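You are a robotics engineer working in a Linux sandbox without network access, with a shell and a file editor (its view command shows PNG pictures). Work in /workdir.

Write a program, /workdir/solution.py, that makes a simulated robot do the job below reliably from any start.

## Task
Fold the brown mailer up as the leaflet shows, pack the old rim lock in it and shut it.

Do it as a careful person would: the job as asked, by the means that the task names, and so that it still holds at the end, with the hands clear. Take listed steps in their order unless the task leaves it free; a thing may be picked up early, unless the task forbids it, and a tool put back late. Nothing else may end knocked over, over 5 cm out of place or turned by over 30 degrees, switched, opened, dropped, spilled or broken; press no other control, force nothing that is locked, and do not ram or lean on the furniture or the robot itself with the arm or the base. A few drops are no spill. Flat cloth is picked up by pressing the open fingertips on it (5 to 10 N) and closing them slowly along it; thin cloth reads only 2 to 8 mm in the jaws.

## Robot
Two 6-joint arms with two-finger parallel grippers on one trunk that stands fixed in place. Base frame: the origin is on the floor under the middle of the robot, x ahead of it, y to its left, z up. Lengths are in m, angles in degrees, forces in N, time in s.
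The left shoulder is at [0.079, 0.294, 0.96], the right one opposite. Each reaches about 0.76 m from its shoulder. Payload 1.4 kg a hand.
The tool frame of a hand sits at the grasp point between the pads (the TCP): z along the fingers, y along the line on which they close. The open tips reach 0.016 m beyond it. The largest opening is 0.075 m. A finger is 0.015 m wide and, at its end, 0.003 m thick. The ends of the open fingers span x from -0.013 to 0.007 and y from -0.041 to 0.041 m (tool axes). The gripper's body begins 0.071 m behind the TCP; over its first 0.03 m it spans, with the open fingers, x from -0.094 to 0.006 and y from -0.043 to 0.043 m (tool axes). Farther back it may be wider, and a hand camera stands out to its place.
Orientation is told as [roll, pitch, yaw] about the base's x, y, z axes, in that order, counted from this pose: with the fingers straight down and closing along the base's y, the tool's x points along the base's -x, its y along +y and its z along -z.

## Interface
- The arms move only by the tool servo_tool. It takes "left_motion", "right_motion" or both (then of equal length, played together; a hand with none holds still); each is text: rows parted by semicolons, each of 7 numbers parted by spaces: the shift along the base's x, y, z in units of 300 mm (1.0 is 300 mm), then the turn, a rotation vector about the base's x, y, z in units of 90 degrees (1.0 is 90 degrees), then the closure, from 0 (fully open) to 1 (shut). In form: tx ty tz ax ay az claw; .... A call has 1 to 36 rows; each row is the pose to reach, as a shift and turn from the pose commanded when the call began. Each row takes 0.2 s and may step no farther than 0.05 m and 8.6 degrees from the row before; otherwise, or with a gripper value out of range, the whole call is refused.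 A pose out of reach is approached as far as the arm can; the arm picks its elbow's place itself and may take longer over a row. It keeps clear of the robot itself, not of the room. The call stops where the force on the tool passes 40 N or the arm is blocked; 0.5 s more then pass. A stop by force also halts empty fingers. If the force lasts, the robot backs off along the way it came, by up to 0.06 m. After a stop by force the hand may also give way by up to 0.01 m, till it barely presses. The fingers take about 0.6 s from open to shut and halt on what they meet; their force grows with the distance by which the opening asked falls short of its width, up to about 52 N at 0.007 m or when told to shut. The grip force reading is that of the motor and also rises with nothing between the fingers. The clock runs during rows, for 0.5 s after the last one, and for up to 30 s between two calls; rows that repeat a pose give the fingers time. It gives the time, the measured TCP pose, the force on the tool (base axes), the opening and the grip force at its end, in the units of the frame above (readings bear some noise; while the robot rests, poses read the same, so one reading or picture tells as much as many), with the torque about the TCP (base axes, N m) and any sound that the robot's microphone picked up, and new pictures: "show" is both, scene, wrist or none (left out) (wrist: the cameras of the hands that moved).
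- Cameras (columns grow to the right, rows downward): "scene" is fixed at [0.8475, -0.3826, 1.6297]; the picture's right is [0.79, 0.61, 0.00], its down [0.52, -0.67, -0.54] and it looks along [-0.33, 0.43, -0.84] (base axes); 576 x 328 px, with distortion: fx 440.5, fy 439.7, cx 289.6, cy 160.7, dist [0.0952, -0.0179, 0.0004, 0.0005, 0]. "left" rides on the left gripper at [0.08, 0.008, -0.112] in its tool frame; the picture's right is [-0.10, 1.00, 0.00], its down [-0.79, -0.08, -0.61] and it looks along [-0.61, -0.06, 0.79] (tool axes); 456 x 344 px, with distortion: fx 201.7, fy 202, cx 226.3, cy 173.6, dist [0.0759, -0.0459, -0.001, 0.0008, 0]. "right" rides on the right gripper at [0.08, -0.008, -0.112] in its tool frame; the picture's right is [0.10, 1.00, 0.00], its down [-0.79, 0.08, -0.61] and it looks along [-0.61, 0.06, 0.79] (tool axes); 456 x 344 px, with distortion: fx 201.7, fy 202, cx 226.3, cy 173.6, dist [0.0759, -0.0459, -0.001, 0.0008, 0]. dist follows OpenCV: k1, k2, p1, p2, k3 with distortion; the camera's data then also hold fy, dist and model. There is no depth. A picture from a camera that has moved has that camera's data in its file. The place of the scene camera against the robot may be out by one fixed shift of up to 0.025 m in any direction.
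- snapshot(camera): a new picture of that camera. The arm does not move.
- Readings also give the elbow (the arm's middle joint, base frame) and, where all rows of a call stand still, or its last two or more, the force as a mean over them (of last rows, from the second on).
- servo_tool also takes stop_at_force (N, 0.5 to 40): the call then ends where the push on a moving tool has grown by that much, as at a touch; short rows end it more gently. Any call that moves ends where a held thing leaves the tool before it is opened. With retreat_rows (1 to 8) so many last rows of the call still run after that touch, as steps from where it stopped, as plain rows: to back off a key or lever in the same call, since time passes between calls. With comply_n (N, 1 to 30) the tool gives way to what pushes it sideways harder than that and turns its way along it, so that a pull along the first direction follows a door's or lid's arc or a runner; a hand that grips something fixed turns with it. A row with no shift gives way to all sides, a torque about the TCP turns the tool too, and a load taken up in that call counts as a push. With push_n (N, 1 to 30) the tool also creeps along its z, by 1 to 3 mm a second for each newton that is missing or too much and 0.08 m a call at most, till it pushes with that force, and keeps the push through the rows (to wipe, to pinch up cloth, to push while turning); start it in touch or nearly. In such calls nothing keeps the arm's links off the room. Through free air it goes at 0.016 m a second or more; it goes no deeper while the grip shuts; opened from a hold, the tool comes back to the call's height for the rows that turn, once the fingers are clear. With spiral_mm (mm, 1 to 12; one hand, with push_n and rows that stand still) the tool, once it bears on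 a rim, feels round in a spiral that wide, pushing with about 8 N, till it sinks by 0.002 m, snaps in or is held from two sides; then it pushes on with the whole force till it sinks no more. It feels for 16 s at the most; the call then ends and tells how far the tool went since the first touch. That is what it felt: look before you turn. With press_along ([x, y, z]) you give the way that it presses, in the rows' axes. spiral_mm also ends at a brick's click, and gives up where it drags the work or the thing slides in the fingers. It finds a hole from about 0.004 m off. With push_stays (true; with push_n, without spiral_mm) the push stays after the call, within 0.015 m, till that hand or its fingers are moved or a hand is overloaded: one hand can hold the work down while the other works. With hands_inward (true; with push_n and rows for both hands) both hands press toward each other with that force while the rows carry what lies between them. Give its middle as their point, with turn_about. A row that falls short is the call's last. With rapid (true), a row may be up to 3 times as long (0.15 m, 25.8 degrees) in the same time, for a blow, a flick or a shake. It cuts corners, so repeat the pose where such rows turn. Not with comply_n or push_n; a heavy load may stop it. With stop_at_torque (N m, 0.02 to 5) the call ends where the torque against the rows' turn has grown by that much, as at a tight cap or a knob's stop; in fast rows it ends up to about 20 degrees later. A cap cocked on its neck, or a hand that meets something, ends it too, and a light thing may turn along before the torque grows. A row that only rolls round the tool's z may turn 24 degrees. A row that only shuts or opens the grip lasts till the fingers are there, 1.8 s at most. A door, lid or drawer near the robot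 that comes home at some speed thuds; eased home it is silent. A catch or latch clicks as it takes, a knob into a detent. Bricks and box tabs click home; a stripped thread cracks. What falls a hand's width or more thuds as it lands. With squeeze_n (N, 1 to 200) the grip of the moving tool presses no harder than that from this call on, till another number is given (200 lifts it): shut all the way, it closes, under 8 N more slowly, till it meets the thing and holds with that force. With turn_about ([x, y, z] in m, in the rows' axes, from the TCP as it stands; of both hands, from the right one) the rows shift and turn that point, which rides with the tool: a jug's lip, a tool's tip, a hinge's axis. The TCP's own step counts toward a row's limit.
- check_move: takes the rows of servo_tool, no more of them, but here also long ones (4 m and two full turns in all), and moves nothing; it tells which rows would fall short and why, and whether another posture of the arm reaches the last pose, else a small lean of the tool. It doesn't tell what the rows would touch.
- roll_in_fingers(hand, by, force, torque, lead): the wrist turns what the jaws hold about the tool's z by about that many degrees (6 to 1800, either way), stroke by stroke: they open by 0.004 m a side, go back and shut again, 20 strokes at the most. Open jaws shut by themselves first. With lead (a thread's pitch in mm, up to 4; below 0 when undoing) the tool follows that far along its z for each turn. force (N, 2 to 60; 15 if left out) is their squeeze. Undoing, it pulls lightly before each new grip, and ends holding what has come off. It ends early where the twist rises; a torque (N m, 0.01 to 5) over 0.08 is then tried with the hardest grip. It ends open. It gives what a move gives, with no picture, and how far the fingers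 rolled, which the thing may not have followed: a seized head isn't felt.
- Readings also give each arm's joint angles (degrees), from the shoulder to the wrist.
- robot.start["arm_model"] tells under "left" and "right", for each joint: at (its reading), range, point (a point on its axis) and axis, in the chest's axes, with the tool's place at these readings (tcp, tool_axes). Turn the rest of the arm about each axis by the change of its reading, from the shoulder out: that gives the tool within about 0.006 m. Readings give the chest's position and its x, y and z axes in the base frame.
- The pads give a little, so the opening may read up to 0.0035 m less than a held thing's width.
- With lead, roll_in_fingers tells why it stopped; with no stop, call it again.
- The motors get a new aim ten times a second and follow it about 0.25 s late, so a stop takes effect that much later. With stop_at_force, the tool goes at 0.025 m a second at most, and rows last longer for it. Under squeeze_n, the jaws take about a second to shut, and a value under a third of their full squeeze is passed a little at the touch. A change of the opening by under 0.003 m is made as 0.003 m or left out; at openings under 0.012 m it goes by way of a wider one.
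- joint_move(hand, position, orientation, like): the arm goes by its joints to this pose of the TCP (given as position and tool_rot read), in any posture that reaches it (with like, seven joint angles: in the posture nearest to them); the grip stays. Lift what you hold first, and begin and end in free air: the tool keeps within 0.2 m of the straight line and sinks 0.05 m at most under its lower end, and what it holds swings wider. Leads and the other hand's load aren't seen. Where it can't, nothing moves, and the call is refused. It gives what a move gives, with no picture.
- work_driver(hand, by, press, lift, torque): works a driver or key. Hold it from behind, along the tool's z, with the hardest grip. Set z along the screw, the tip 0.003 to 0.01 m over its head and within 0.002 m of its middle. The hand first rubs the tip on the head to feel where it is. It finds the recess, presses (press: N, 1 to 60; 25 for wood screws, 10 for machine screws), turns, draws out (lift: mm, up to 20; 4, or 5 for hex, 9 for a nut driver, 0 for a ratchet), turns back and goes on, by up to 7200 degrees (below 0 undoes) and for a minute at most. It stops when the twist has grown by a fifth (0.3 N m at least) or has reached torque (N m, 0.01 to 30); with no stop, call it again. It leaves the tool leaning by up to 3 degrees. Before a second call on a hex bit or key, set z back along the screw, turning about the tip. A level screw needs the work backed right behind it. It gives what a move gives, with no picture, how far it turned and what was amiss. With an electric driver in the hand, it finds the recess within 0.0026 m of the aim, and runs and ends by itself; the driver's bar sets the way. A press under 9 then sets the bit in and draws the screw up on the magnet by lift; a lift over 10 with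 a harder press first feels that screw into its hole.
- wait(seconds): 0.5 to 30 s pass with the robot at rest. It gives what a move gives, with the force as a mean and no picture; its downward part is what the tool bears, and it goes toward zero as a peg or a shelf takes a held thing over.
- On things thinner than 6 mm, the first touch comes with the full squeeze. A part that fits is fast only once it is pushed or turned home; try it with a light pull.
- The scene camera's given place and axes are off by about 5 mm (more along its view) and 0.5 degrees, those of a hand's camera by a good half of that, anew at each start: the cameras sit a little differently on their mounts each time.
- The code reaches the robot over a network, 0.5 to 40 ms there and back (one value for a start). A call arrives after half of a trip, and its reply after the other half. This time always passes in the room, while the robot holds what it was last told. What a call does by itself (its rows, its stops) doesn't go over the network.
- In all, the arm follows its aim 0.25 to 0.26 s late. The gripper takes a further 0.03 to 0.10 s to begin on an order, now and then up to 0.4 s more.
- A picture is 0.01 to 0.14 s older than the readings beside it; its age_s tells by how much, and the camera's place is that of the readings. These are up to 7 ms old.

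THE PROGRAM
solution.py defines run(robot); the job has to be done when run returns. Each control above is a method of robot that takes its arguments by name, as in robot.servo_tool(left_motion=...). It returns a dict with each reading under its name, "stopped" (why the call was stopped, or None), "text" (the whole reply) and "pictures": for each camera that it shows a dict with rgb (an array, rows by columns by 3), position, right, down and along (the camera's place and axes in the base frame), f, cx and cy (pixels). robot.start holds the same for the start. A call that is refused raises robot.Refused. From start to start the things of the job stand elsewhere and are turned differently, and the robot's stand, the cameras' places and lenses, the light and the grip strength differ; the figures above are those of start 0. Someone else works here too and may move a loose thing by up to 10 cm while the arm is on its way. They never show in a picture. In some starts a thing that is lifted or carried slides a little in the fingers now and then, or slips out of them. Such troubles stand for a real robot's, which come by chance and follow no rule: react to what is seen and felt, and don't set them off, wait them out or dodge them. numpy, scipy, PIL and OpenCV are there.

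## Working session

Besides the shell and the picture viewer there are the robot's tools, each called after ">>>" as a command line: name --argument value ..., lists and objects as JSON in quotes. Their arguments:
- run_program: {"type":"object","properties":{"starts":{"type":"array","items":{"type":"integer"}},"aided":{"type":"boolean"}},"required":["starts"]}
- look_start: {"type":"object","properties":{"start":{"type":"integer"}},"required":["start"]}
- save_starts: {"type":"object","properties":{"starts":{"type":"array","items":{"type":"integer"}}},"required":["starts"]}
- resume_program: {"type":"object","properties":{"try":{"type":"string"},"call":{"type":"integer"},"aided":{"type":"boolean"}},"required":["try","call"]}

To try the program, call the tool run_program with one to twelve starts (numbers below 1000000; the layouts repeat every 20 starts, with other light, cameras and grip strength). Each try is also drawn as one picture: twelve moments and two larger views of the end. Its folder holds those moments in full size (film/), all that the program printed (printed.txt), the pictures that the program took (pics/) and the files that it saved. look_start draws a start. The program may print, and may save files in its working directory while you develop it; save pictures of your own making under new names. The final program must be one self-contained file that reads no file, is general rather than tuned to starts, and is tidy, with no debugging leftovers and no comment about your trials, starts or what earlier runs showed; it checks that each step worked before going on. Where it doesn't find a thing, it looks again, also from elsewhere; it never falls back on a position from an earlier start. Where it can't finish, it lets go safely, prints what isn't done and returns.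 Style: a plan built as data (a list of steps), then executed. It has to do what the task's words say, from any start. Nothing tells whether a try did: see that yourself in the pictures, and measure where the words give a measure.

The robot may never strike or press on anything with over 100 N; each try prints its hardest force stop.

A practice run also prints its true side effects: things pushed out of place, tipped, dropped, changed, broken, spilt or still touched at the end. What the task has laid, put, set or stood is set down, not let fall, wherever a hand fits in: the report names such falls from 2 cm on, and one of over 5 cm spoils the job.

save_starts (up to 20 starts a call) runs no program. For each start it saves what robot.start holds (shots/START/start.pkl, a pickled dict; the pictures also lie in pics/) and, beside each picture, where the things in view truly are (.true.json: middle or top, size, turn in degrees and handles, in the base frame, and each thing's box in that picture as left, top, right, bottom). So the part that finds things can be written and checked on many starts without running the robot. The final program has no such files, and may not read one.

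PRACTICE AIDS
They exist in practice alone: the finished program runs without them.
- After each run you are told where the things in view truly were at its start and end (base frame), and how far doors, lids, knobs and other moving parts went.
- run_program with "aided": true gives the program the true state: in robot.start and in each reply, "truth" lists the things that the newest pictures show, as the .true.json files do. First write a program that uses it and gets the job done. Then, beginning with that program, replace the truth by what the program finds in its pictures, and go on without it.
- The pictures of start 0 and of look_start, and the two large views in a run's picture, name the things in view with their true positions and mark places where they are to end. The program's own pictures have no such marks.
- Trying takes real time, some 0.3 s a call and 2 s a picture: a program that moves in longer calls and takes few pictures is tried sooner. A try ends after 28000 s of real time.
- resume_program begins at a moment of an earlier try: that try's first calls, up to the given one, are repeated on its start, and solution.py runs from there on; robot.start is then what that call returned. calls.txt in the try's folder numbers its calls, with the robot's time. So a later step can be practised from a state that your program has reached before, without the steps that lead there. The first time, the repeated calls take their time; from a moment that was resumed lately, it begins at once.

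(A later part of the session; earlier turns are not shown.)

```bash
cd /workdir && cat src/job.py
```

```text
# ---------------------------------------------------------------- the job

FRICTION, LOCK_WEIGHT = 0.4, 4.0


class Step:
    """A line of the plan. Steps of one stage may come in any order.

    One hand does one of the `work` options while the other does one of the `hold` options. `leaves` gives the
    angles at which creases should then rest; the step is done once the first of them is seen to reach `least`."""

    def __init__(self, stage, name, play, shape, work, hold=(), least=0, leaves=None):
        self.stage, self.name, self.play, self.shape, self.work, self.hold = stage, name, play, shape, work, hold
        self.least, self.leaves = least, leaves or {}


class Job:
    def __init__(self, robot):
        self.robot, self.arms = robot, Arms(robot)
        self.eyes = Eyes(self.arms)
        self.mailer, self.lock, self.leaflet = Thing(blank()), Thing(LOCK, side=90, top=90), Thing(LEAFLET, face=63)
        self.edge, self.packed, self.frame, self.sprung, self.busy = None, False, {}, {}, set()

    @property
    def planner(self):
        return Planner(self.edge, [Block(self.leaflet.pose, *LEAFLET_SIZE), Block(self.lock.pose, *LOCK_SIZE)][:2 - self.packed])

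    def has_done(self, step):
        return self.mailer[next(iter(step.leaves))] >= step.least if step.leaves else self.packed

    # looking

    def survey(self):
        """Finds everything, then looks at the flat blank from several sides to learn how the arms are out of true."""
        views = [self.eyes.view(camera, self.robot.start['pictures'][camera]) for camera in CAMERAS]
        self.mailer.pose = search(views, 'brown', self.mailer, (0.42, 0.1, 0), (0.26, 0.42, 175), 0.025)[0]
        self.eyes.fit(views, self.mailer, self.doubt(30), rough=views)
        if max(cover(views, 'brown', self.mailer), default=0) < 0.8:
            raise Trouble('the mailer is not in sight')
        self.map_table(views)
        earlier = {arm: [self.arms.aim[arm].joints(arm)] for arm in SIDE}
        for _ in range(4):
            for arm in SIDE:
                self.perch(arm, unlike=earlier[arm])
                earlier[arm].append(self.arms.aim[arm].joints(arm))
            views += self.look(learn=True)
        for view in views:
            view.stand = view.corrected(self.eyes.errors[CAMERAS.index(view.camera)])
        self.map_table(views[3:])

    def map_table(self, views):
        self.edge = table_edge(views, self.mailer.pose)
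        along = np.degrees(np.arctan2(self.edge[1], self.edge[0])) - 90
        self.leaflet.pose = search(views, 'white', self.leaflet, (*self.mailer.pose[:2] + 0.35 * self.edge[:2], along),
                                   (0.35, 0.35, 45), 0.025, lambda poses: self.planner.inside(poses) > 300,
                                   self.mailer.shown())[0]
        self.spot_lock(views, (0.5, 0.05, 0), (0.33, 0.55, 85))

    def spot_lock(self, views, centre, spans):
        def on_table(poses):
            return (np.abs(self.planner.inside(poses) - 300) < 290) & (poses[:, 0] > 0.2)
        before, screens = self.lock.pose, self.leaflet.shown() + self.mailer.shown()[1:]
        self.lock.pose, score = search(views, 'iron', self.lock, centre, spans, 0.012, on_table, screens)
        if score > 0.18 and max(cover(views, 'iron', self.lock, screens), default=0) > 0.3:
            return True
        self.lock.pose = before
        return False

    def find_lock(self):
        """Looks for the lock where it was, then all over the table and from other places."""
        for spot in (None, self.lock.pose[:2], self.mailer.pose[:2], (0.55, -0.15), (0.55, 0.15), (0.45, 0.4)):
            cameras = CAMERAS
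            if spot is not None:
                cameras = 'scene', 'left' if spot[1] > 0 else 'right'
                self.perch(cameras[1], np.array([*spot, TABLE]))
            views = [self.eyes.view(camera) for camera in cameras]
            if self.spot_lock(views, self.lock.pose, (0.12, 0.12, 85)) or self.spot_lock(views, (0.5, 0.05, 0), (0.33, 0.55, 85)):
                return
        raise Trouble('the lock is not in sight')

    def doubt(self, shift=10):
        return np.r_[shift, shift, shift / 2.5, np.where(self.mailer.state[3:] == 0, 0.1, 5)]

    def middle(self):
        return self.mailer.cloud().mean(0)

    def look(self, watch=(), cameras=CAMERAS, learn=False, spans=(0.12, 0.12, 45)):
        """Brings the mailer's pose, and the angles of the creases to watch, up to date."""
        views, mailer = [self.eyes.view(camera) for camera in cameras], self.mailer
        maps = [(view, view.evidence(self.edge, self.leaflet, self.middle())) for view in views]
        usual, tries = mailer.state.copy(), []
        for pose in (mailer.pose, search(views, 'brown', mailer, mailer.pose, spans, 0.02)[0]):
            mailer.state = usual.copy()
            mailer.pose = pose
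            self.eyes.fit(views, mailer, self.doubt(), rough=views if learn else ())
            for name in [*watch] * 2:
                scan(maps, mailer, name, range(0, 30, 3) if name == 'base' else range(-60, 125, 6))
            tries.append((agreement(maps, mailer) - 1500 * len(tries), mailer.state, [view.play for view in views]))
        _, mailer.state, plays = max(tries, key=lambda entry: entry[0])
        for view, play in zip(views, plays):
            view.play = play
        self.eyes.fit(views, mailer, self.doubt(), rough=views if learn else (), learn=learn)
        if np.median(cover(views, 'brown', mailer) or [1]) < 0.65:
            mailer.state = usual
            raise Trouble('the mailer is not where it was')
        return views

    # moving

    def travel(self, arm, end, laden=False):
        """Through free air to a waypoint, round whatever is in the way."""
        other, card = self.arms.aim[OTHER[arm]], self.mailer.cloud()
        if laden:
            card = (card + lattice((-35, 35), (-35, 35), (0, 0), count=2)[::2, None]).reshape(-1, 3)
        planner = Planner(self.edge, self.planner.blocks[:2 - laden])
        path, least = planner.route(arm, self.arms.aim[arm].joints(arm), end.joints(arm), (other.tcp, other.axes), card)
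        if least < -8:
            raise Trouble('no free way for the %s hand' % arm)
        ways = [end.holding(*forward(arm, q)[:2]) for q in path[2:-1:2]]
        self.arms.go({arm: ways + [end]}, step=45, swing=8, laden=laden)
        self.arms.settle(arm)

    def perch(self, arm, target=None, avoid=(), unlike=()):
        """Takes a hand out of the way, to where its camera sees the mailer or another target."""
        others, target = stack([self.arms.aim[OTHER[arm]], *avoid]), self.middle() if target is None else target
        scene = np.array(self.robot.start['pictures']['scene']['position'])
        q, score = self.planner.perches(arm, target, others, self.mailer.cloud(), scene)
        if len(unlike):
            score += np.linalg.norm((q[:, None] - unlike) * (1, 1, 1, 1, 1.5, 0.7), axis=-1).min(1) / 2
        else:
            score -= np.abs(q - self.arms.aim[arm].joints(arm)).max(1) / 6
        way = Way((280, 400 * SIDE[arm], 260), DOWN, gap=OPEN)
        self.travel(arm, way.holding(*forward(arm, q[score.argmax()])[:2]) if len(q) else way)

    def make_way(self, arm, ways):
        """Sends the other hand elsewhere if this one would come near it."""
        other = self.arms.aim[OTHER[arm]]
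        if not self.busy and arms_apart(*(stack(ways), (other.tcp, other.axes))[::SIDE[arm]]).min() < 25:
            self.perch(OTHER[arm], avoid=ways[::max(len(ways) // 5, 1)] + ways[-1:])

    def approach(self, arm, way):
        """Goes to a waypoint near the mailer, and takes the mailer's pose from there as this hand's frame."""
        before = self.mailer.pose
        self.travel(arm, way.on(before))
        self.look()
        self.frame[arm] = self.mailer.pose
        if math.dist(before[:2], self.mailer.pose[:2]) > 0.03 or abs(wrap(before[2] - self.mailer.pose[2])) > 12:
            raise Trouble('the mailer has moved')

    def do(self, paths, **options):
        """Runs through waypoints given in each hand's frame."""
        self.arms.go({arm: [way.on(self.frame[arm]) for way in ([ways] if isinstance(ways, Way) else ways)]
                      for arm, ways in paths.items()}, **options)

    def take(self, arm, option, then=()):
        """Presses on the mailer or pinches a wall of it."""
        above, near, at, firm = option.ways
        self.make_way(arm, [way.on(self.mailer.pose) for way in option.ways] + list(then))
        self.approach(arm, above)
        self.do({arm: near}, step=20)
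        if near.gap > at.gap:
            self.do({arm: at}, squeeze_n=40, dwell=4)
            if not 0.8 < self.arms.width(arm) < 7:
                raise Trouble('the fingers missed the card')
        self.do({arm: [at, firm]}, step=8)
        self.busy.add(arm)
        self.sprung = {name: self.mailer[name] for name in option.keeps}
        self.mailer.bend(option.keeps)

    def release(self, options):
        """Lets go of what these options hold, and takes the hands away."""
        self.arms.go({arm: self.arms.where(arm) for arm in options})
        self.do({arm: option.ways[1] for arm, option in options.items()}, dwell=2, squeeze_n=200)
        self.do({arm: option.ways[0] for arm, option in options.items()})
        self.mailer.bend(self.sprung)
        self.sprung, self.busy = {}, set()
        for arm in options:
            self.perch(arm)

    def drag(self, ways, route, load=0.0):
        """Takes each hand's waypoint along a route of poses, pushing on against the table's friction."""
        paths = {}
        for arm, way in ways.items():
            path, drag = [way.on(pose) for pose in (self.frame[arm], *route)], FRICTION * (load - way.push[2])
            pushes = [way.push + drag * unit(b.at - a.at) for a, b in zip(path, path[1:])]
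            paths[arm] = [each.but(push=push) for each, push in zip(path, pushes + pushes[-1:])]
            self.frame[arm] = route[-1]
        self.arms.go(paths, step=15 if drag else 25)
        for arm in paths if drag else ():
            self.arms.track(arm, paths[arm][-1:], most=3, within=4)

    def carry(self, options, route):
        """Slides the mailer along a route; empty and held by a wall, it is lifted a little."""
        ways = {arm: option.ways[-1] for arm, option in options.items()}
        for arm, option in options.items():
            self.take(arm, option, [ways[arm].on(pose) for pose in route])
        self.drag({arm: way.by(0, 0, 0 if way.push.any() or self.packed else 4) for arm, way in ways.items()},
                  route, LOCK_WEIGHT * self.packed)
        self.mailer.pose = route[-1]
        self.release(options)
        self.look(['base'] if 8 < self.mailer['back'] < 45 else [])

    def let_go(self):
        """Sets down what is carried, opens the hands and draws them clear."""
        self.mailer.bend(self.sprung)
        self.sprung, self.busy = {}, set()
        for arm in SIDE:
            way, width = self.arms.where(arm), self.arms.width(arm)
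            self.arms.aim[arm] = way = way.but(gap=self.arms.aim[arm].gap)
            with contextlib.suppress(Trouble):
                if width - way.gap > 40:
                    way = way.but(at=(*way.at[:2], 6))
                    self.arms.go({arm: way}, step=10, stop_at_force=12)
            with contextlib.suppress(Trouble):
                if way.at[2] < 200:
                    way = self.arms.where(arm).but(gap=min(width + 25 * (width > 0.8), OPEN))
                    back = way.by(*way.axes[:, 2] * -30)
                    self.arms.go({arm: way}, dwell=3, squeeze_n=200)
                    self.arms.go({arm: [back, back.by(0, 0, 60)]}, step=15)
        for arm in SIDE:
            with contextlib.suppress(Trouble):
                if self.edge is not None:
                    self.perch(arm)

    # choosing where to work

    def rank(self, step, poses):
        planner = self.planner
        if not step.leaves:
            card = placed(self.mailer.own_cloud(), poses)
            return Planner(self.edge, planner.blocks[:1]).rank_transfer(step.hold, self.lock.pose, step.work, poses, card)
        return planner.rank(step.work, step.hold, poses)

    def station(self, steps):
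        """Slides the mailer till a step of the first stage is within reach. Gives it, its arm and its options."""
        first = [step for step in steps if step.stage == steps[0].stage]
        for carries in range(7):
            rank, step = max(((self.rank(step, self.mailer.pose[None])[0], step) for step in first), key=lambda pair: pair[0][0])
            if rank[1] >= ENOUGH - 2 * carries:
                side, i, j = rank[2:].astype(int)
                return step, list(SIDE)[side], step.work[i], step.hold[j] if step.hold else None
            self.carry(*self.trip(steps))
        raise Trouble('no place to work within reach')

    def trip(self, steps):
        """The first leg of a trip to where the first of the steps, and many of the next, are within reach."""
        planner, step, flat = self.planner, steps[0], self.mailer['front'] < 45
        poses, cost, first_leg = planner.trips(self.mailer.pose, step.shape, SLIDES if flat else PINCHES, 90 if flat else 180)
        some = np.flatnonzero(np.isfinite(cost))
        ranks = self.rank(step, poses[some])
        score = 2 * ranks[:, 0] - cost[some] - 3 * planner.toll(poses[some], step.shape)
        going = reached = ranks[:, 1] > ENOUGH
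        if not (ranks[:, 1] > -5).any():
            raise Trouble('no place to work within reach')
        for before, later in zip(steps, steps[1:7]):
            going = reached if later.stage > before.stage else going
            within = going.copy()
            if going.any():
                within[going] = self.rank(later, poses[some[going]])[:, 1] > ENOUGH + 5
            score, reached = score + 12 * within, reached & within
        index, goal = some[score.argmax()], poses[some[score.argmax()]]
        if ranks[score.argmax(), 1] < ENOUGH + 6:
            near = goal + lattice(*[(-500 * size, 500 * size) for size in STEPS], count=5)
            goal = near[np.argmax(2 * self.rank(step, near)[:, 0] - 3 * planner.toll(near, step.shape))]
        return first_leg(index, goal)

    # the steps

    def stroke(self, arm, ways, hold):
        """Runs through the waypoints while the holding hand, if it only presses, leans against their push.

        Where the fingers are to stay a while at a place, they first push as hard as it takes to get there."""
        firm = hold.ways[-1]
        share = np.array([0.6, 0.6, 0]) * (hold.ways[1].gap == firm.gap)
        for exact, some in itertools.groupby(ways, lambda way: way.stay * (way.push[2] > -10)):
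            some = [way.but(stay=0) if exact else way for way in some]
            self.do({arm: some, OTHER[arm]: [firm.but(push=firm.push - share * way.push) for way in some]}, step=15)
            if exact:
                self.arms.track(arm, [some[-1].on(self.frame[arm])], most=4)
                self.arms.go({arm: self.arms.aim[arm].but(stay=exact)})

    def fold(self, step, arm, work, hold):
        self.take(OTHER[arm], hold)
        self.approach(arm, work.ways[0])
        self.do({arm: work.ways[1]}, step=20)
        self.stroke(arm, work.ways[2:], hold)
        self.finish(step, arm, hold)

    def finish(self, step, arm, hold=None, watch=True):
        """Takes the hands away, and sees how the creases have come to rest."""
        self.mailer.bend({name: angle for name, angle in step.leaves.items() if name not in self.sprung})
        self.perch(arm)
        if hold:
            self.release({OTHER[arm]: hold})
        self.mailer.bend(step.leaves)
        self.look(step.leaves if watch else ())

    def roll(self, step, arm, work, hold):
        """Tips the mailer to get under a side flap, rolls the wall over, and presses it home."""
        other, firm, side = OTHER[arm], hold.ways[-1], np.sign(work.ways[0].at[0])
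        self.take(other, hold)
        self.approach(arm, work.ways[0])
        self.do({other: tipped(firm, side)})
        self.do({arm: work.ways[1:3]}, step=20)
        self.do({other: [tipped(firm, side, 2), firm]}, step=8)
        self.stroke(arm, work.ways[3:-1], hold)
        clicks, astride = self.arms.clicks, work.ways[-1].by(0, 0, 4)
        low = astride.by(0, 0, -18).but(push=(0, 0, -10))
        self.do({arm: astride}, dwell=5, squeeze_n=200)
        wall = self.arms.where(arm).at[:2]
        self.do({arm: astride.but(push=(0, 0, -8))}, dwell=3, squeeze_n=6)
        self.do({arm: low}, step=3, dwell=3)
        self.do({arm: [low.but(gap=14), astride.but(gap=30)]}, dwell=3)
        top = astride.on(self.frame[arm]).but(at=(*wall - 3 * unit(wall - 1000 * self.frame[arm][:2]), 51))
        self.arms.go({arm: [top.but(gap=30).by(0, 0, 18), top.by(0, 0, 15)]}, dwell=3, squeeze_n=200)
        self.arms.go({arm: [top, top.but(push=(0, 0, -10))]}, step=5, dwell=3)
        self.arms.go({arm: [top, top.by(0, 0, 50)]})
        self.finish(step, arm, hold, watch=self.arms.clicks == clicks)

    def pack(self, step, arm, put, grasp):
        """Lifts the lock by its sides and sets it down on the floor of the tray."""
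        self.reach_lock(arm, grasp.ways)
        self.do({arm: grasp.ways}, step=20)
        self.do({arm: grasp.ways[-1].but(gap=0)}, dwell=4, squeeze_n=200)
        if abs(self.arms.width(arm) - 1000 * LOCK_SIZE[1]) > 6:
            raise Trouble('the fingers missed the lock')
        above, *down = [way.but(gap=0, push=(0, 0, LOCK_WEIGHT)) for way in put.ways]
        self.do({arm: grasp.ways[0].but(gap=0, push=above.push)}, step=20, laden=True)
        self.travel(arm, above.on(self.mailer.pose), laden=True)
        self.look()
        self.frame[arm] = self.mailer.pose
        self.arms.track(arm, [above.on(self.mailer.pose)], most=3, laden=True)
        self.do({arm: down + [down[-1].slack()]}, step=10, laden=True)
        if self.arms.where(arm).at[2] > 22 or self.arms.width(arm) < 45:
            raise Trouble('the lock did not go down into the tray')
        self.do({arm: put.ways[-1]}, dwell=3)
        self.do({arm: put.ways[0]}, step=20)
        self.lock.pose = self.mailer.pose
        self.check_lock()
        self.perch(arm)
        self.look()

    def check_lock(self):
        self.find_lock()
        u, v, _ = spin(2, -self.mailer.pose[2]) @ (self.lock.state[:3] - self.mailer.state[:3])
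        self.packed = abs(u) < 45 and abs(v) < 30

    def reach_lock(self, arm, ways):
        """Goes to the first waypoint over the lock, and takes the lock's pose from there as this hand's frame."""
        before = self.lock.pose
        self.make_way(arm, [way.on(pose) for way in ways for pose in (before, self.mailer.pose)])
        self.travel(arm, lifted(ways[0], 30).on(before))
        if not self.spot_lock([self.eyes.view(arm)], before, (0.03, 0.03, 20)):
            raise Trouble('the lock has moved')
        self.frame[arm] = self.lock.pose

    def fetch_lock(self, grasps):
        """Drags the lock nearer with a fingertip, if no hand can take it where it lies."""
        planner, pose = Planner(self.edge, self.planner.blocks[:1]), self.lock.pose
        goals = pose + np.array([(far * c, far * s, 0) for far in (0, 0.05, 0.08, 0.11, 0.14) for c, s in zip(*cs(np.arange(0, 360, 20)))])
        reach = np.max([planner.margins(arm, grasps, goals) for arm in SIDE], (0, 1))
        if reach[0] < ENOUGH:
            spots = np.insert(np.linspace(pose, goals, 5)[1:, :, :2], 2, TABLE, -1)
            free = np.minimum(1000 * cKDTree(self.mailer.cloud()).query(spots)[0] - 75, planner.inside(spots) - 70).min(0)
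            goal = goals[np.argmax(np.minimum(reach, 35) + np.minimum(free, 0) - 100 * np.linalg.norm(goals - pose, axis=1))]
            arm, option = max(itertools.product(SIDE, NUDGES), key=lambda pair: min(
                room(pair[0], pair[1].ways, [pose, goal], planner.blocks).min(), AMPLE) - pair[1].cost)
            self.reach_lock(arm, option.ways)
            self.do({arm: option.ways}, step=10)
            self.drag({arm: option.ways[-1]}, [goal], LOCK_WEIGHT)
            self.lock.pose = goal
            self.release({arm: option})
            self.find_lock()

    def kink(self, step, arm, work, _):
        self.make_way(arm, [way.on(self.mailer.pose) for way in work.ways])
        self.approach(arm, work.ways[0])
        self.do({arm: work.ways[1]}, step=15)
        self.do({arm: work.ways[2]}, dwell=4, squeeze_n=200)
        if not 0.8 < self.arms.width(arm) < 7:
            raise Trouble('the fingers missed the tuck flap')
        self.do({arm: work.ways[3:-2]}, step=10)
        self.do({arm: work.ways[-2]}, dwell=3)
        self.do({arm: work.ways[-1]}, step=15)
        self.finish(step, arm)

    def shut(self, step, arm, work, _):
        self.make_way(arm, [way.on(self.mailer.pose) for way in work.ways])
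        self.approach(arm, work.ways[0])
        for way in work.ways[1:5]:
            self.do({arm: way}, step=12)
        if not self.arms.track(arm, [way.on(self.frame[arm]) for way in work.ways[5:11]], step=12):
            raise Trouble('the lid did not follow')
        for way in work.ways[11:]:
            self.do({arm: way}, step=12, dwell=2)
        self.finish(step, arm)

    # the plan

    def work_off(self, plan):
        """Does the first step that is not done, again and again, till none is left or one keeps failing."""
        tries = collections.Counter()
        while steps := [step for step in plan if not self.has_done(step)]:
            tries[steps[0].stage, len(steps)] += 1
            if tries[steps[0].stage, len(steps)] > 4:
                return
            try:
                self.attempt(steps, tries[steps[0].stage, len(steps)] > 1)
            except Trouble as trouble:
                print(f'{steps[0].name}: {trouble}')
                self.let_go()

    def attempt(self, steps, again):
        if again:
            self.look([name for step in steps if step.stage == steps[0].stage for name in step.leaves], spans=(0.2, 0.2, 80))
        if not steps[0].leaves:
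            self.check_lock()
            if not self.packed:
                self.fetch_lock(steps[0].hold)
        if not self.has_done(steps[0]):
            step, arm, work, hold = self.station(steps)
            step.play(self, step, arm, work, hold)


SLIDES, PINCHES = slides(), [Grasp({arm: [option]}, option.cost) for arm in SIDE for option in pinch((25, -25, 45, -45))]
NUDGES = [pin(Way((0, 0, 20), hand(toward + camera, lean, toward)), 10, lean / 20)
          for toward in range(0, 360, 30) for camera in (90, 180, 270) for lean in (20, 40)]
SWAYS = list(itertools.product((15, 5, 25, 35, 45), FLIPS))

PLAN = [
    Step(1, 'break the back crease', Job.fold, WHOLE, break_back_crease((40, -40)), press((30, -30), 64, 8, 270, (20, 0, 40)),
         7, {'back': 15, 'base': 0}),
    Step(2, 'raise the front wall', Job.fold, WHOLE, raise_front_wall((40, -40)), press((30, -30), 16, 20, 270, (20, 0, 40)),
         45, {'front': 64, 'base': 8}),
    Step(3, 'raise the back wall', Job.fold, WHOLE, back_wall((30, -30)), press((30, -30), -18, 18, 90, (35,)),
         65, {'back': 89, 'base': 0, 'lid': -21, 'left back ear': -42, 'right back ear': -42}),
    *(Step(4, f'fold the {half} {end} ear in', Job.fold, WALLED, ear(side, v), front_grips(side),
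           60, {f'{half} {end} ear': 90})
      for end, v in (('back', BACK), ('front', FRONT)) for half, side in HALVES.items()),
    *(Step(5, f'roll the {half} side wall over', Job.roll, WALLED, side_wall(side), tipping_grips(side),
           72, {f'{half} outer': 90, f'{half} top': 91, f'{half} inner': 88, 'front': 90})
      for half, side in HALVES.items()),
    Step(6, 'pack the lock', Job.pack, TRAY, [lock_grasp(flip, sway, 3, 64) for sway, flip in SWAYS],
         [lock_grasp(flip, sway) for sway, flip in SWAYS]),
    *(Step(7, f'fold the {half} wing in', Job.fold, TRAY, wing(side), lid_pinch((-25 * side, -45 * side)),
           72, {f'{half} wing': 91, 'lid': -9})
      for half, side in HALVES.items()),
    Step(8, 'fold the tuck flap', Job.kink, TRAY, kink_tuck(), (), 40, {'tuck': 61, 'lid': -9}),
    Step(9, 'shut the lid', Job.shut, TRAY, shut_lid(), (), 83, {'lid': 91, 'tuck': 88}),
]


def run(robot):
    job = Job(robot)
    try:
        job.survey()
        job.work_off(PLAN)
    except Trouble as trouble:
        print(trouble)
        job.let_go()
    undone = [step.name for step in PLAN if not job.has_done(step)]
    print('Not done: ' + ', '.join(undone) if undone else 'The lock is packed and the mailer is shut.')
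```

```bash
cd /workdir && cat src/dbg.py; cat kin.py; cat off.py; cat lib.py; ls runs | tail -n 20
```

```text
import pickle, os, time, traceback
TN={'front':'front wall','back':'back wall','lid':'lid','tuck':'tuck flap'}
for sd in SIDE: TN.update({sd+' '+a:sd+' '+b for a,b in (('front ear','front ear'),('back ear','back ear'),('outer','outer wall'),('top','wall top'),('inner','inner wall'),('wing','lid wing'))})
AB={k:({'base':'tilt'}.get(k,k[:2]) if ' ' not in k else ''.join(w[0] for w in k.split())) for k in list(TN)+['base']}
class Spy:
    def __init__(s,robot,n=0): s.r=robot; s.n=n; s.start=robot.start; s.Refused=robot.Refused; s.T={}; s.t=0; s.note(robot.start)
    def note(s,r):
        s.now={t['name'].replace('brown mailer ',''):t for t in r.get('truth',[])}; s.T.update(s.now); s.t=r.get('time',s.t)
    def __getattr__(s,name):
        def f(**k):
            s.n+=1; r=getattr(s.r,name)(**k); s.note(r); return r
        return f
def fv(x): return '('+' '.join('%.0f'%y for y in np.round(x)+0)+')'
def out(*a,f='out.txt'): print(*a,file=open(f,'a'))
def patch(J):
    R=J.robot; A=J.arms; J.log=[]
    def tp():
        m=R.T.get('brown mailer'); return np.array([*m['centre'][:2],m['yaw']]) if m else J.mailer.pose
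    def ta():
        a={k:R.now[n]['now'] for k,n in TN.items() if n in R.now and 'now' in R.now[n]}
        if 'brown mailer' in R.now: a['base']=R.now['brown mailer'].get('tilt',0)
        return a
    def both_out(*a): out(*a); out(*a,f='trace.txt')
    J.out=both_out; prev={}
    send=A.send
    def send2(o,l,k):
        try: return send(o,l,k)
        finally:
            p=tp(); M=spin(2,-p[2]); c=np.array([*p[:2]*1000,0]); a=ta(); ch={k:v for k,v in a.items() if abs(v-prev.get(k,0))>=2}; prev.update(ch)
            s='  %d t%.0f box%s'%(R.n,R.t,fv(p*[1000,1000,1]))
            for h in o:
                w=A.where(h); s+=' |%s%s e%s w%.0f'%(h[0],fv(M@(w.at-c)),fv(M@(w.at-A.aim[h].at)),A.width(h))
            s+=' '+' '.join('%s=%.0f'%(AB[k],v) for k,v in ch.items()); out(s,f='trace.txt')
            for line in A.last['text'].split('\n'):
                if 'heard' in line or 'stopped' in line or 'out of reach' in line: both_out('    %d'%R.n,line[:130])
    A.send=send2
    def wrap_(name,after):
        fn=getattr(J,name)
        def g(*a,**k):
            r=fn(*a,**k); after(r,*a,**k); return r
        setattr(J,name,g)
    view=J.eyes.view; seen=[]
    def view2(c,p=None):
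        v=view(c,p); v.call=R.n if p is None else 0; seen.append(v); return v
    J.eyes.view=view2
    def shot(views,tag):
        ims=[]
        for v in views:
            im=np.clip((v.picture['rgb']/255.)**.8*255,0,255).astype(np.uint8); im[v.hidden>0]=im[v.hidden>0]*[.8,.8,.8]+[0,0,30]
            for t,c in zip((J.mailer,J.lock,J.leaflet),((0,255,0),(0,255,255),(255,0,255))):
                for f in t.shown():
                    p=v.project(f)
                    if np.isfinite(p).all(): cv2.polylines(im,[(16*p.clip(-9999,9999)).astype(np.int32)],True,c,1,cv2.LINE_AA,4)
            ims.append(cv2.copyMakeBorder(im,0,344-im.shape[0],0,0,0))
        os.makedirs('looks',exist_ok=True); cv2.imwrite('looks/%04d%s.jpg'%(R.n,tag),np.hstack(ims)[...,::-1])
    look=J.look
    def look2(*a,**k):
        rec=dict(before=J.mailer.state.copy(),errors=J.eyes.errors.copy(),sureness=J.eyes.sureness.copy(),a=[list(x) for x in a],k=k,last={k:v for k,v in A.last.items() if k not in('pictures','text')},edge=J.edge,leaflet=J.leaflet.state.copy(),lock=J.lock.state.copy()); del seen[:]
        try: return look(*a,**k)
        finally:
            p=tp(); e=J.mailer.pose-p; an=ta(); rec.update(after=J.mailer.state.copy(),calls=[(v.camera,v.call) for v in seen],true=p,angles=an); J.log.append(rec); shot(seen,'')
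            bad=' '.join('%s %.0f/%.0f'%(AB[k],J.mailer[k],v) for k,v in an.items() if abs(J.mailer[k]-v)>8)
            err=np.r_[(spin(2,-p[2])@e)[:2]*1000,wrap(e[2])]; line='   look %d err%s cov%.2f %s'%(R.n,fv(err),np.median(cover(seen,'brown',J.mailer) or [1]),bad)
            (both_out if bad or abs(err).max()>4.5 else lambda x:out(x,f='trace.txt'))(line)
    J.look=look2
    def lock_err(r,views,*a):
        t=R.T.get('old rim lock'); shot(views[-3:],'L')
        both_out('   lock %d %s cov%.2f'%(R.n,r,max(cover(views,'iron',J.lock,J.leaflet.shown()+J.mailer.shown()[1:]),default=0)),fv(np.r_[(J.lock.pose[:2]-t['centre'][:2])*1000,(J.lock.pose[2]-t['yaw']+90)%180-90]) if t else '')
    wrap_('spot_lock',lock_err)
    wrap_('carry',lambda r,o,route:both_out(' carried %s %d to%s miss%s'%('+'.join(o),len(route),fv(route[-1]*[1000,1000,1]),fv(np.r_[(tp()-route[-1])[:2]*1000,wrap(tp()[2]-route[-1][2])]))))
    wrap_('station',lambda r,steps:both_out(' > %s: %s m%.0f opt %d/%s'%(r[0].name,r[1],J.rank(r[0],J.mailer.pose[None])[0,1],r[0].work.index(r[2]),r[3] and r[0].hold.index(r[3]))))
    wrap_('survey',lambda r:both_out('survey t%.0f'%R.t,J.edge.round(3),J.leaflet.pose.round(2),'\n',J.eyes.errors.round(1).tolist()))
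    att=J.attempt
    def att2(steps,again):
        pickle.dump(dict(n=R.n,arms={k:getattr(A,k) for k in('offset','heading','command','clicks','adrift')},aim={h:a.__dict__ for h,a in A.aim.items()},eyes={k:getattr(J.eyes,k) for k in('errors','sureness','mounts')},things=[t.state for t in(J.mailer,J.lock,J.leaflet)],edge=J.edge,packed=J.packed,start=R.start,T=R.T),open('m%d.pkl'%R.n,'wb'))
        both_out('MARK %d t%.0f stage %d'%(R.n,R.t,steps[0].stage)); pickle.dump(J.log,open('log.pkl','wb'))
        if R.t>LIMIT or steps[0].stage>UPTO: raise KeyboardInterrupt
        try: att(steps,again)
        except Trouble as e: both_out('TROUBLE %d'%R.n,e); raise
    J.attempt=att2
def run(robot):
    spy=Spy(robot); d=None
    for f in STATES:
        x=pickle.load(open(f,'rb'))
        if np.allclose(x['start']['chest position'],robot.start['chest position'],atol=1) and len(STATES)==1: d=x
    if d: spy.start=dict(robot.start,pictures=d['start']['pictures']); spy.n=d['n']; spy.T={**d['T'],**spy.T}
    J=Job(spy); t0=time.time()
    if d:
        J.arms.__dict__.update(d['arms']); J.arms.aim={h:Way(**a) for h,a in d['aim'].items()}; J.eyes.__dict__.update(d['eyes']); J.edge=d['edge']; J.packed=d['packed']
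        for t,st in zip((J.mailer,J.lock,J.leaflet),d['things']): t.state=st
    patch(J)
    try:
        if not d: J.survey()
        J.work_off(PLAN)
    except Trouble as e: J.out('TROUBLE',e)
    except KeyboardInterrupt: pass
    except Exception: J.out(traceback.format_exc())
    pickle.dump(J.log,open('log.pkl','wb'))
    J.out('END t%.0f real%.0f'%(spy.t,time.time()-t0),[s.name for s in PLAN if not J.has_done(s)][:2])
# kinematic mock of the whole job over layouts
from lib import *
from scipy.spatial.transform import Rotation as Rot
R0=np.diag([-1.,1.,-1.])
class Mock:
    class Refused(Exception): pass
    def __init__(s,i): s.start=start(i); s.cur=dict(s.start); s.calls=0; s.hold=0.002
    def servo_tool(s,**k):
        r=dict(s.cur); r['stopped']=None; r['text']=''; s.calls+=1
        for h in('left','right'):
            if h+'_motion' in k:
                A=np.array([[float(x) for x in row.split()] for row in k[h+'_motion'].split(';')]); assert len(A)<=36
                D=np.vstack([np.zeros(7),A]); assert np.linalg.norm(np.diff(D[:,:3],axis=0),axis=1).max()*.3<=.05
                Q=Rot.from_rotvec(D[:,3:6]*np.pi/2); assert np.degrees((Q[1:]*Q[:-1].inv()).magnitude()).max()<=8.6
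                r[h+'_position']=np.array(r[h+'_position'])+A[-1,:3]*.3; r[h+'_tool_rot']=(Q[-1]*Rot.from_euler('xyz',r[h+'_tool_rot'],degrees=True)).as_euler('xyz',degrees=True); r[h+'_width']=max(.075*(1-A[-1,6]),s.hold); n=len(A)
        r['time']+=n*.2+.5; s.cur=r; return r
LAY=pickle.load(open('layouts.pkl','rb'))
LOCKS={0:(.684,-.074,-79),1:(.599,.351,-3),2:(.532,.282,160),3:(.588,-.172,35),4:(.548,-.125,168),5:(.527,-.156,-155),6:(.625,-.109,-138),7:(.539,-.122,-48),8:(.545,.376,-109),9:(.599,.306,164),10:(.535,-.128,63),11:(.64,-.132,96),12:(.513,-.032,-102),13:(.537,-.188,-57),14:(.609,-.003,-24),15:(.59,.274,-154),16:(.563,.015,61),17:(.524,.013,-128),18:(.569,-.189,-48),19:(.607,-.176,1)}
class K(Job):
    def survey(s):
        m=truth(s.i)['brown mailer']; s.mailer.pose=(*m['centre'][:2],m['yaw']); s.edge,s.leaflet.pose=LAY[s.i]; s.lock.pose=LOCKS[s.i]; s.o=[]; s.looks=0; s.warn=[]
        for arm in SIDE: s.perch(arm)
        go=s.arms.go
        def go2(paths,**k):
            for h,w in paths.items():
                w=[w] if isinstance(w,Way) else w; m=room(h,[a.slack() for a in w],(0,0,0))[0]; o=s.arms.aim[OTHER[h]]
                c=arms_apart(*(stack(w),(o.tcp,o.axes))[::SIDE[h]]).min()
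                if m<-2: s.o.append('!m%.0f'%m)
                if c<-3: s.o.append('!c%.0f'%c)
            go(paths,**k)
        s.arms.go=go2; s.arms.settle=lambda arm:None; s.arms.track=lambda arm,ways,most=0,within=0,**k:(go2({arm:ways},**k),True)[1]
    def look(s,*a,**k): s.looks+=1; return []
    def find_lock(s): pass
    def spot_lock(s,*a): return True
    def carry(s,o,route):
        s.o.append('[%s%d %.0f %.0f %.0f]'%(''.join(a[0] for a in o),len(route),*(route[-1]*[100,100,1])[:2],wrap(route[-1][2]))); Job.carry(s,o,route)
    def station(s,steps):
        r=Job.station(s,steps); s.o.append('%d%s%.0f'%(r[0].stage,r[1][0],s.rank(r[0],s.mailer.pose[None])[0,1])); s.robot.hold=.056 if not r[0].leaves else .002; return r
    def fetch_lock(s,g):
        p=s.lock.pose; Job.fetch_lock(s,g); s.robot.hold=.002
        if np.any(p!=s.lock.pose): s.o.append('fetch%.0f'%(1000*math.dist(p,s.lock.pose)))
    def pack(s,*a): Job.pack(s,*a); s.robot.hold=.002
    def let_go(s): s.o.append('LETGO'); raise KeyError
for st in PLAN:
    if st.play is Job.pack: st.play=K.pack
rt=Planner.route
def rt2(s,*a):
    r=rt(s,*a)
    if r[1]<5: J.o.append('!r%.0f'%r[1])
    return r
Planner.route=rt2
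if __name__=='__main__':
  for i in map(int,sys.argv[1:]):
    t=time.time(); J=K(Mock(i)); J.i=i; J.eyes.view=lambda *a:None; J.survey()
    try: J.work_off(PLAN)
    except KeyError: pass
    print(i,' '.join(J.o),'| t%.0f cpu%.0f calls%d looks%d'%(J.robot.cur['time'],time.time()-t,J.robot.calls,J.looks),flush=True)
from lib import *
import glob,json
from PIL import Image
class Run:
    def __init__(s,d):
        s.d=glob.glob('/workdir/runs/'+d+'*')[0]; s.L=pickle.load(open(s.d+'/log.pkl','rb')); s.st=pickle.load(open(sorted(glob.glob(s.d+'/m*.pkl'))[0],'rb'))['start']
        s.J=Job(R(s.st)); calls=[int(l.split()[0]) for l in open(s.d+'/calls.txt') if 'snapshot' in l]
        s.f=dict(zip(calls,sorted([f[:-4] for f in glob.glob(s.d+'/pics/*.png') if '/000_' not in f],key=lambda f:int(f.split('/')[-1].split('_')[0]))))
    def pic(s,cam,call):
        f=s.f[call]; assert f.endswith(cam),(f,cam,call); p=dict(s.st['pictures'][cam]); j=json.load(open(f+'.json')); p.update({k:j[k] for k in('position','right','down','along') if k in j}); p['rgb']=np.array(Image.open(f+'.png').convert('RGB')); return p
    def at(s,rec,state='after'):
        J=s.J; J.arms.last=rec['last']; J.eyes.errors=rec['errors']; J.eyes.sureness=rec['sureness']; J.arms.offset.update(zip(SIDE,rec['errors'][:2,:6])); J.edge=rec['edge']
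        J.mailer.state=rec[state].copy(); J.lock.state=rec['lock'].copy(); J.leaflet.state=rec['leaflet'].copy()
        return [J.eyes.view(c,s.pic(c,n)) for c,n in rec['calls']]
import util,time,pickle,sys
from util import truth,start,save,grid
for f in ('core','rig','card','eye','plan','moves','job'): exec(compile(open('/workdir/src/%s.py'%f).read(),'/workdir/src/%s.py'%f,'exec'))
class R:
    def __init__(s,st): s.start=st
def draw(view,things=(),edge=None,cols=((0,255,0),(0,255,255),(255,0,255))):
    im=view.picture['rgb'].copy(); im[view.hidden>0]=im[view.hidden>0]*[.6,.6,.6]+[0,0,50]
    for t,c in zip(things,cols):
        for f in t.shown():
            p=view.project(f)
            if np.isfinite(p).all(): cv2.polylines(im,[(16*p.clip(-9999,9999)).astype(np.int32)],True,c,1,cv2.LINE_AA,4)
    if edge is not None:
        P=np.array([[*(edge[:2]*edge[2]+t*np.array([-edge[1],edge[0]])),TABLE] for t in np.arange(-.8,.8,.02)])
        for p in view.project(P):
            if np.isfinite(p).all() and abs(p).max()<999: cv2.circle(im,tuple(p.round().astype(int).tolist()),1,(255,0,0),-1)
    return im
046_start3
047_start3
048_start3
049_start3
050_start3
051_start3
052_start3
053_start3
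054_start3
055_start3
056_start3
057_start3
058_start3
059_start3
060_start3
061_start3
062_start18
063_start3
063_start9
064_start3
```

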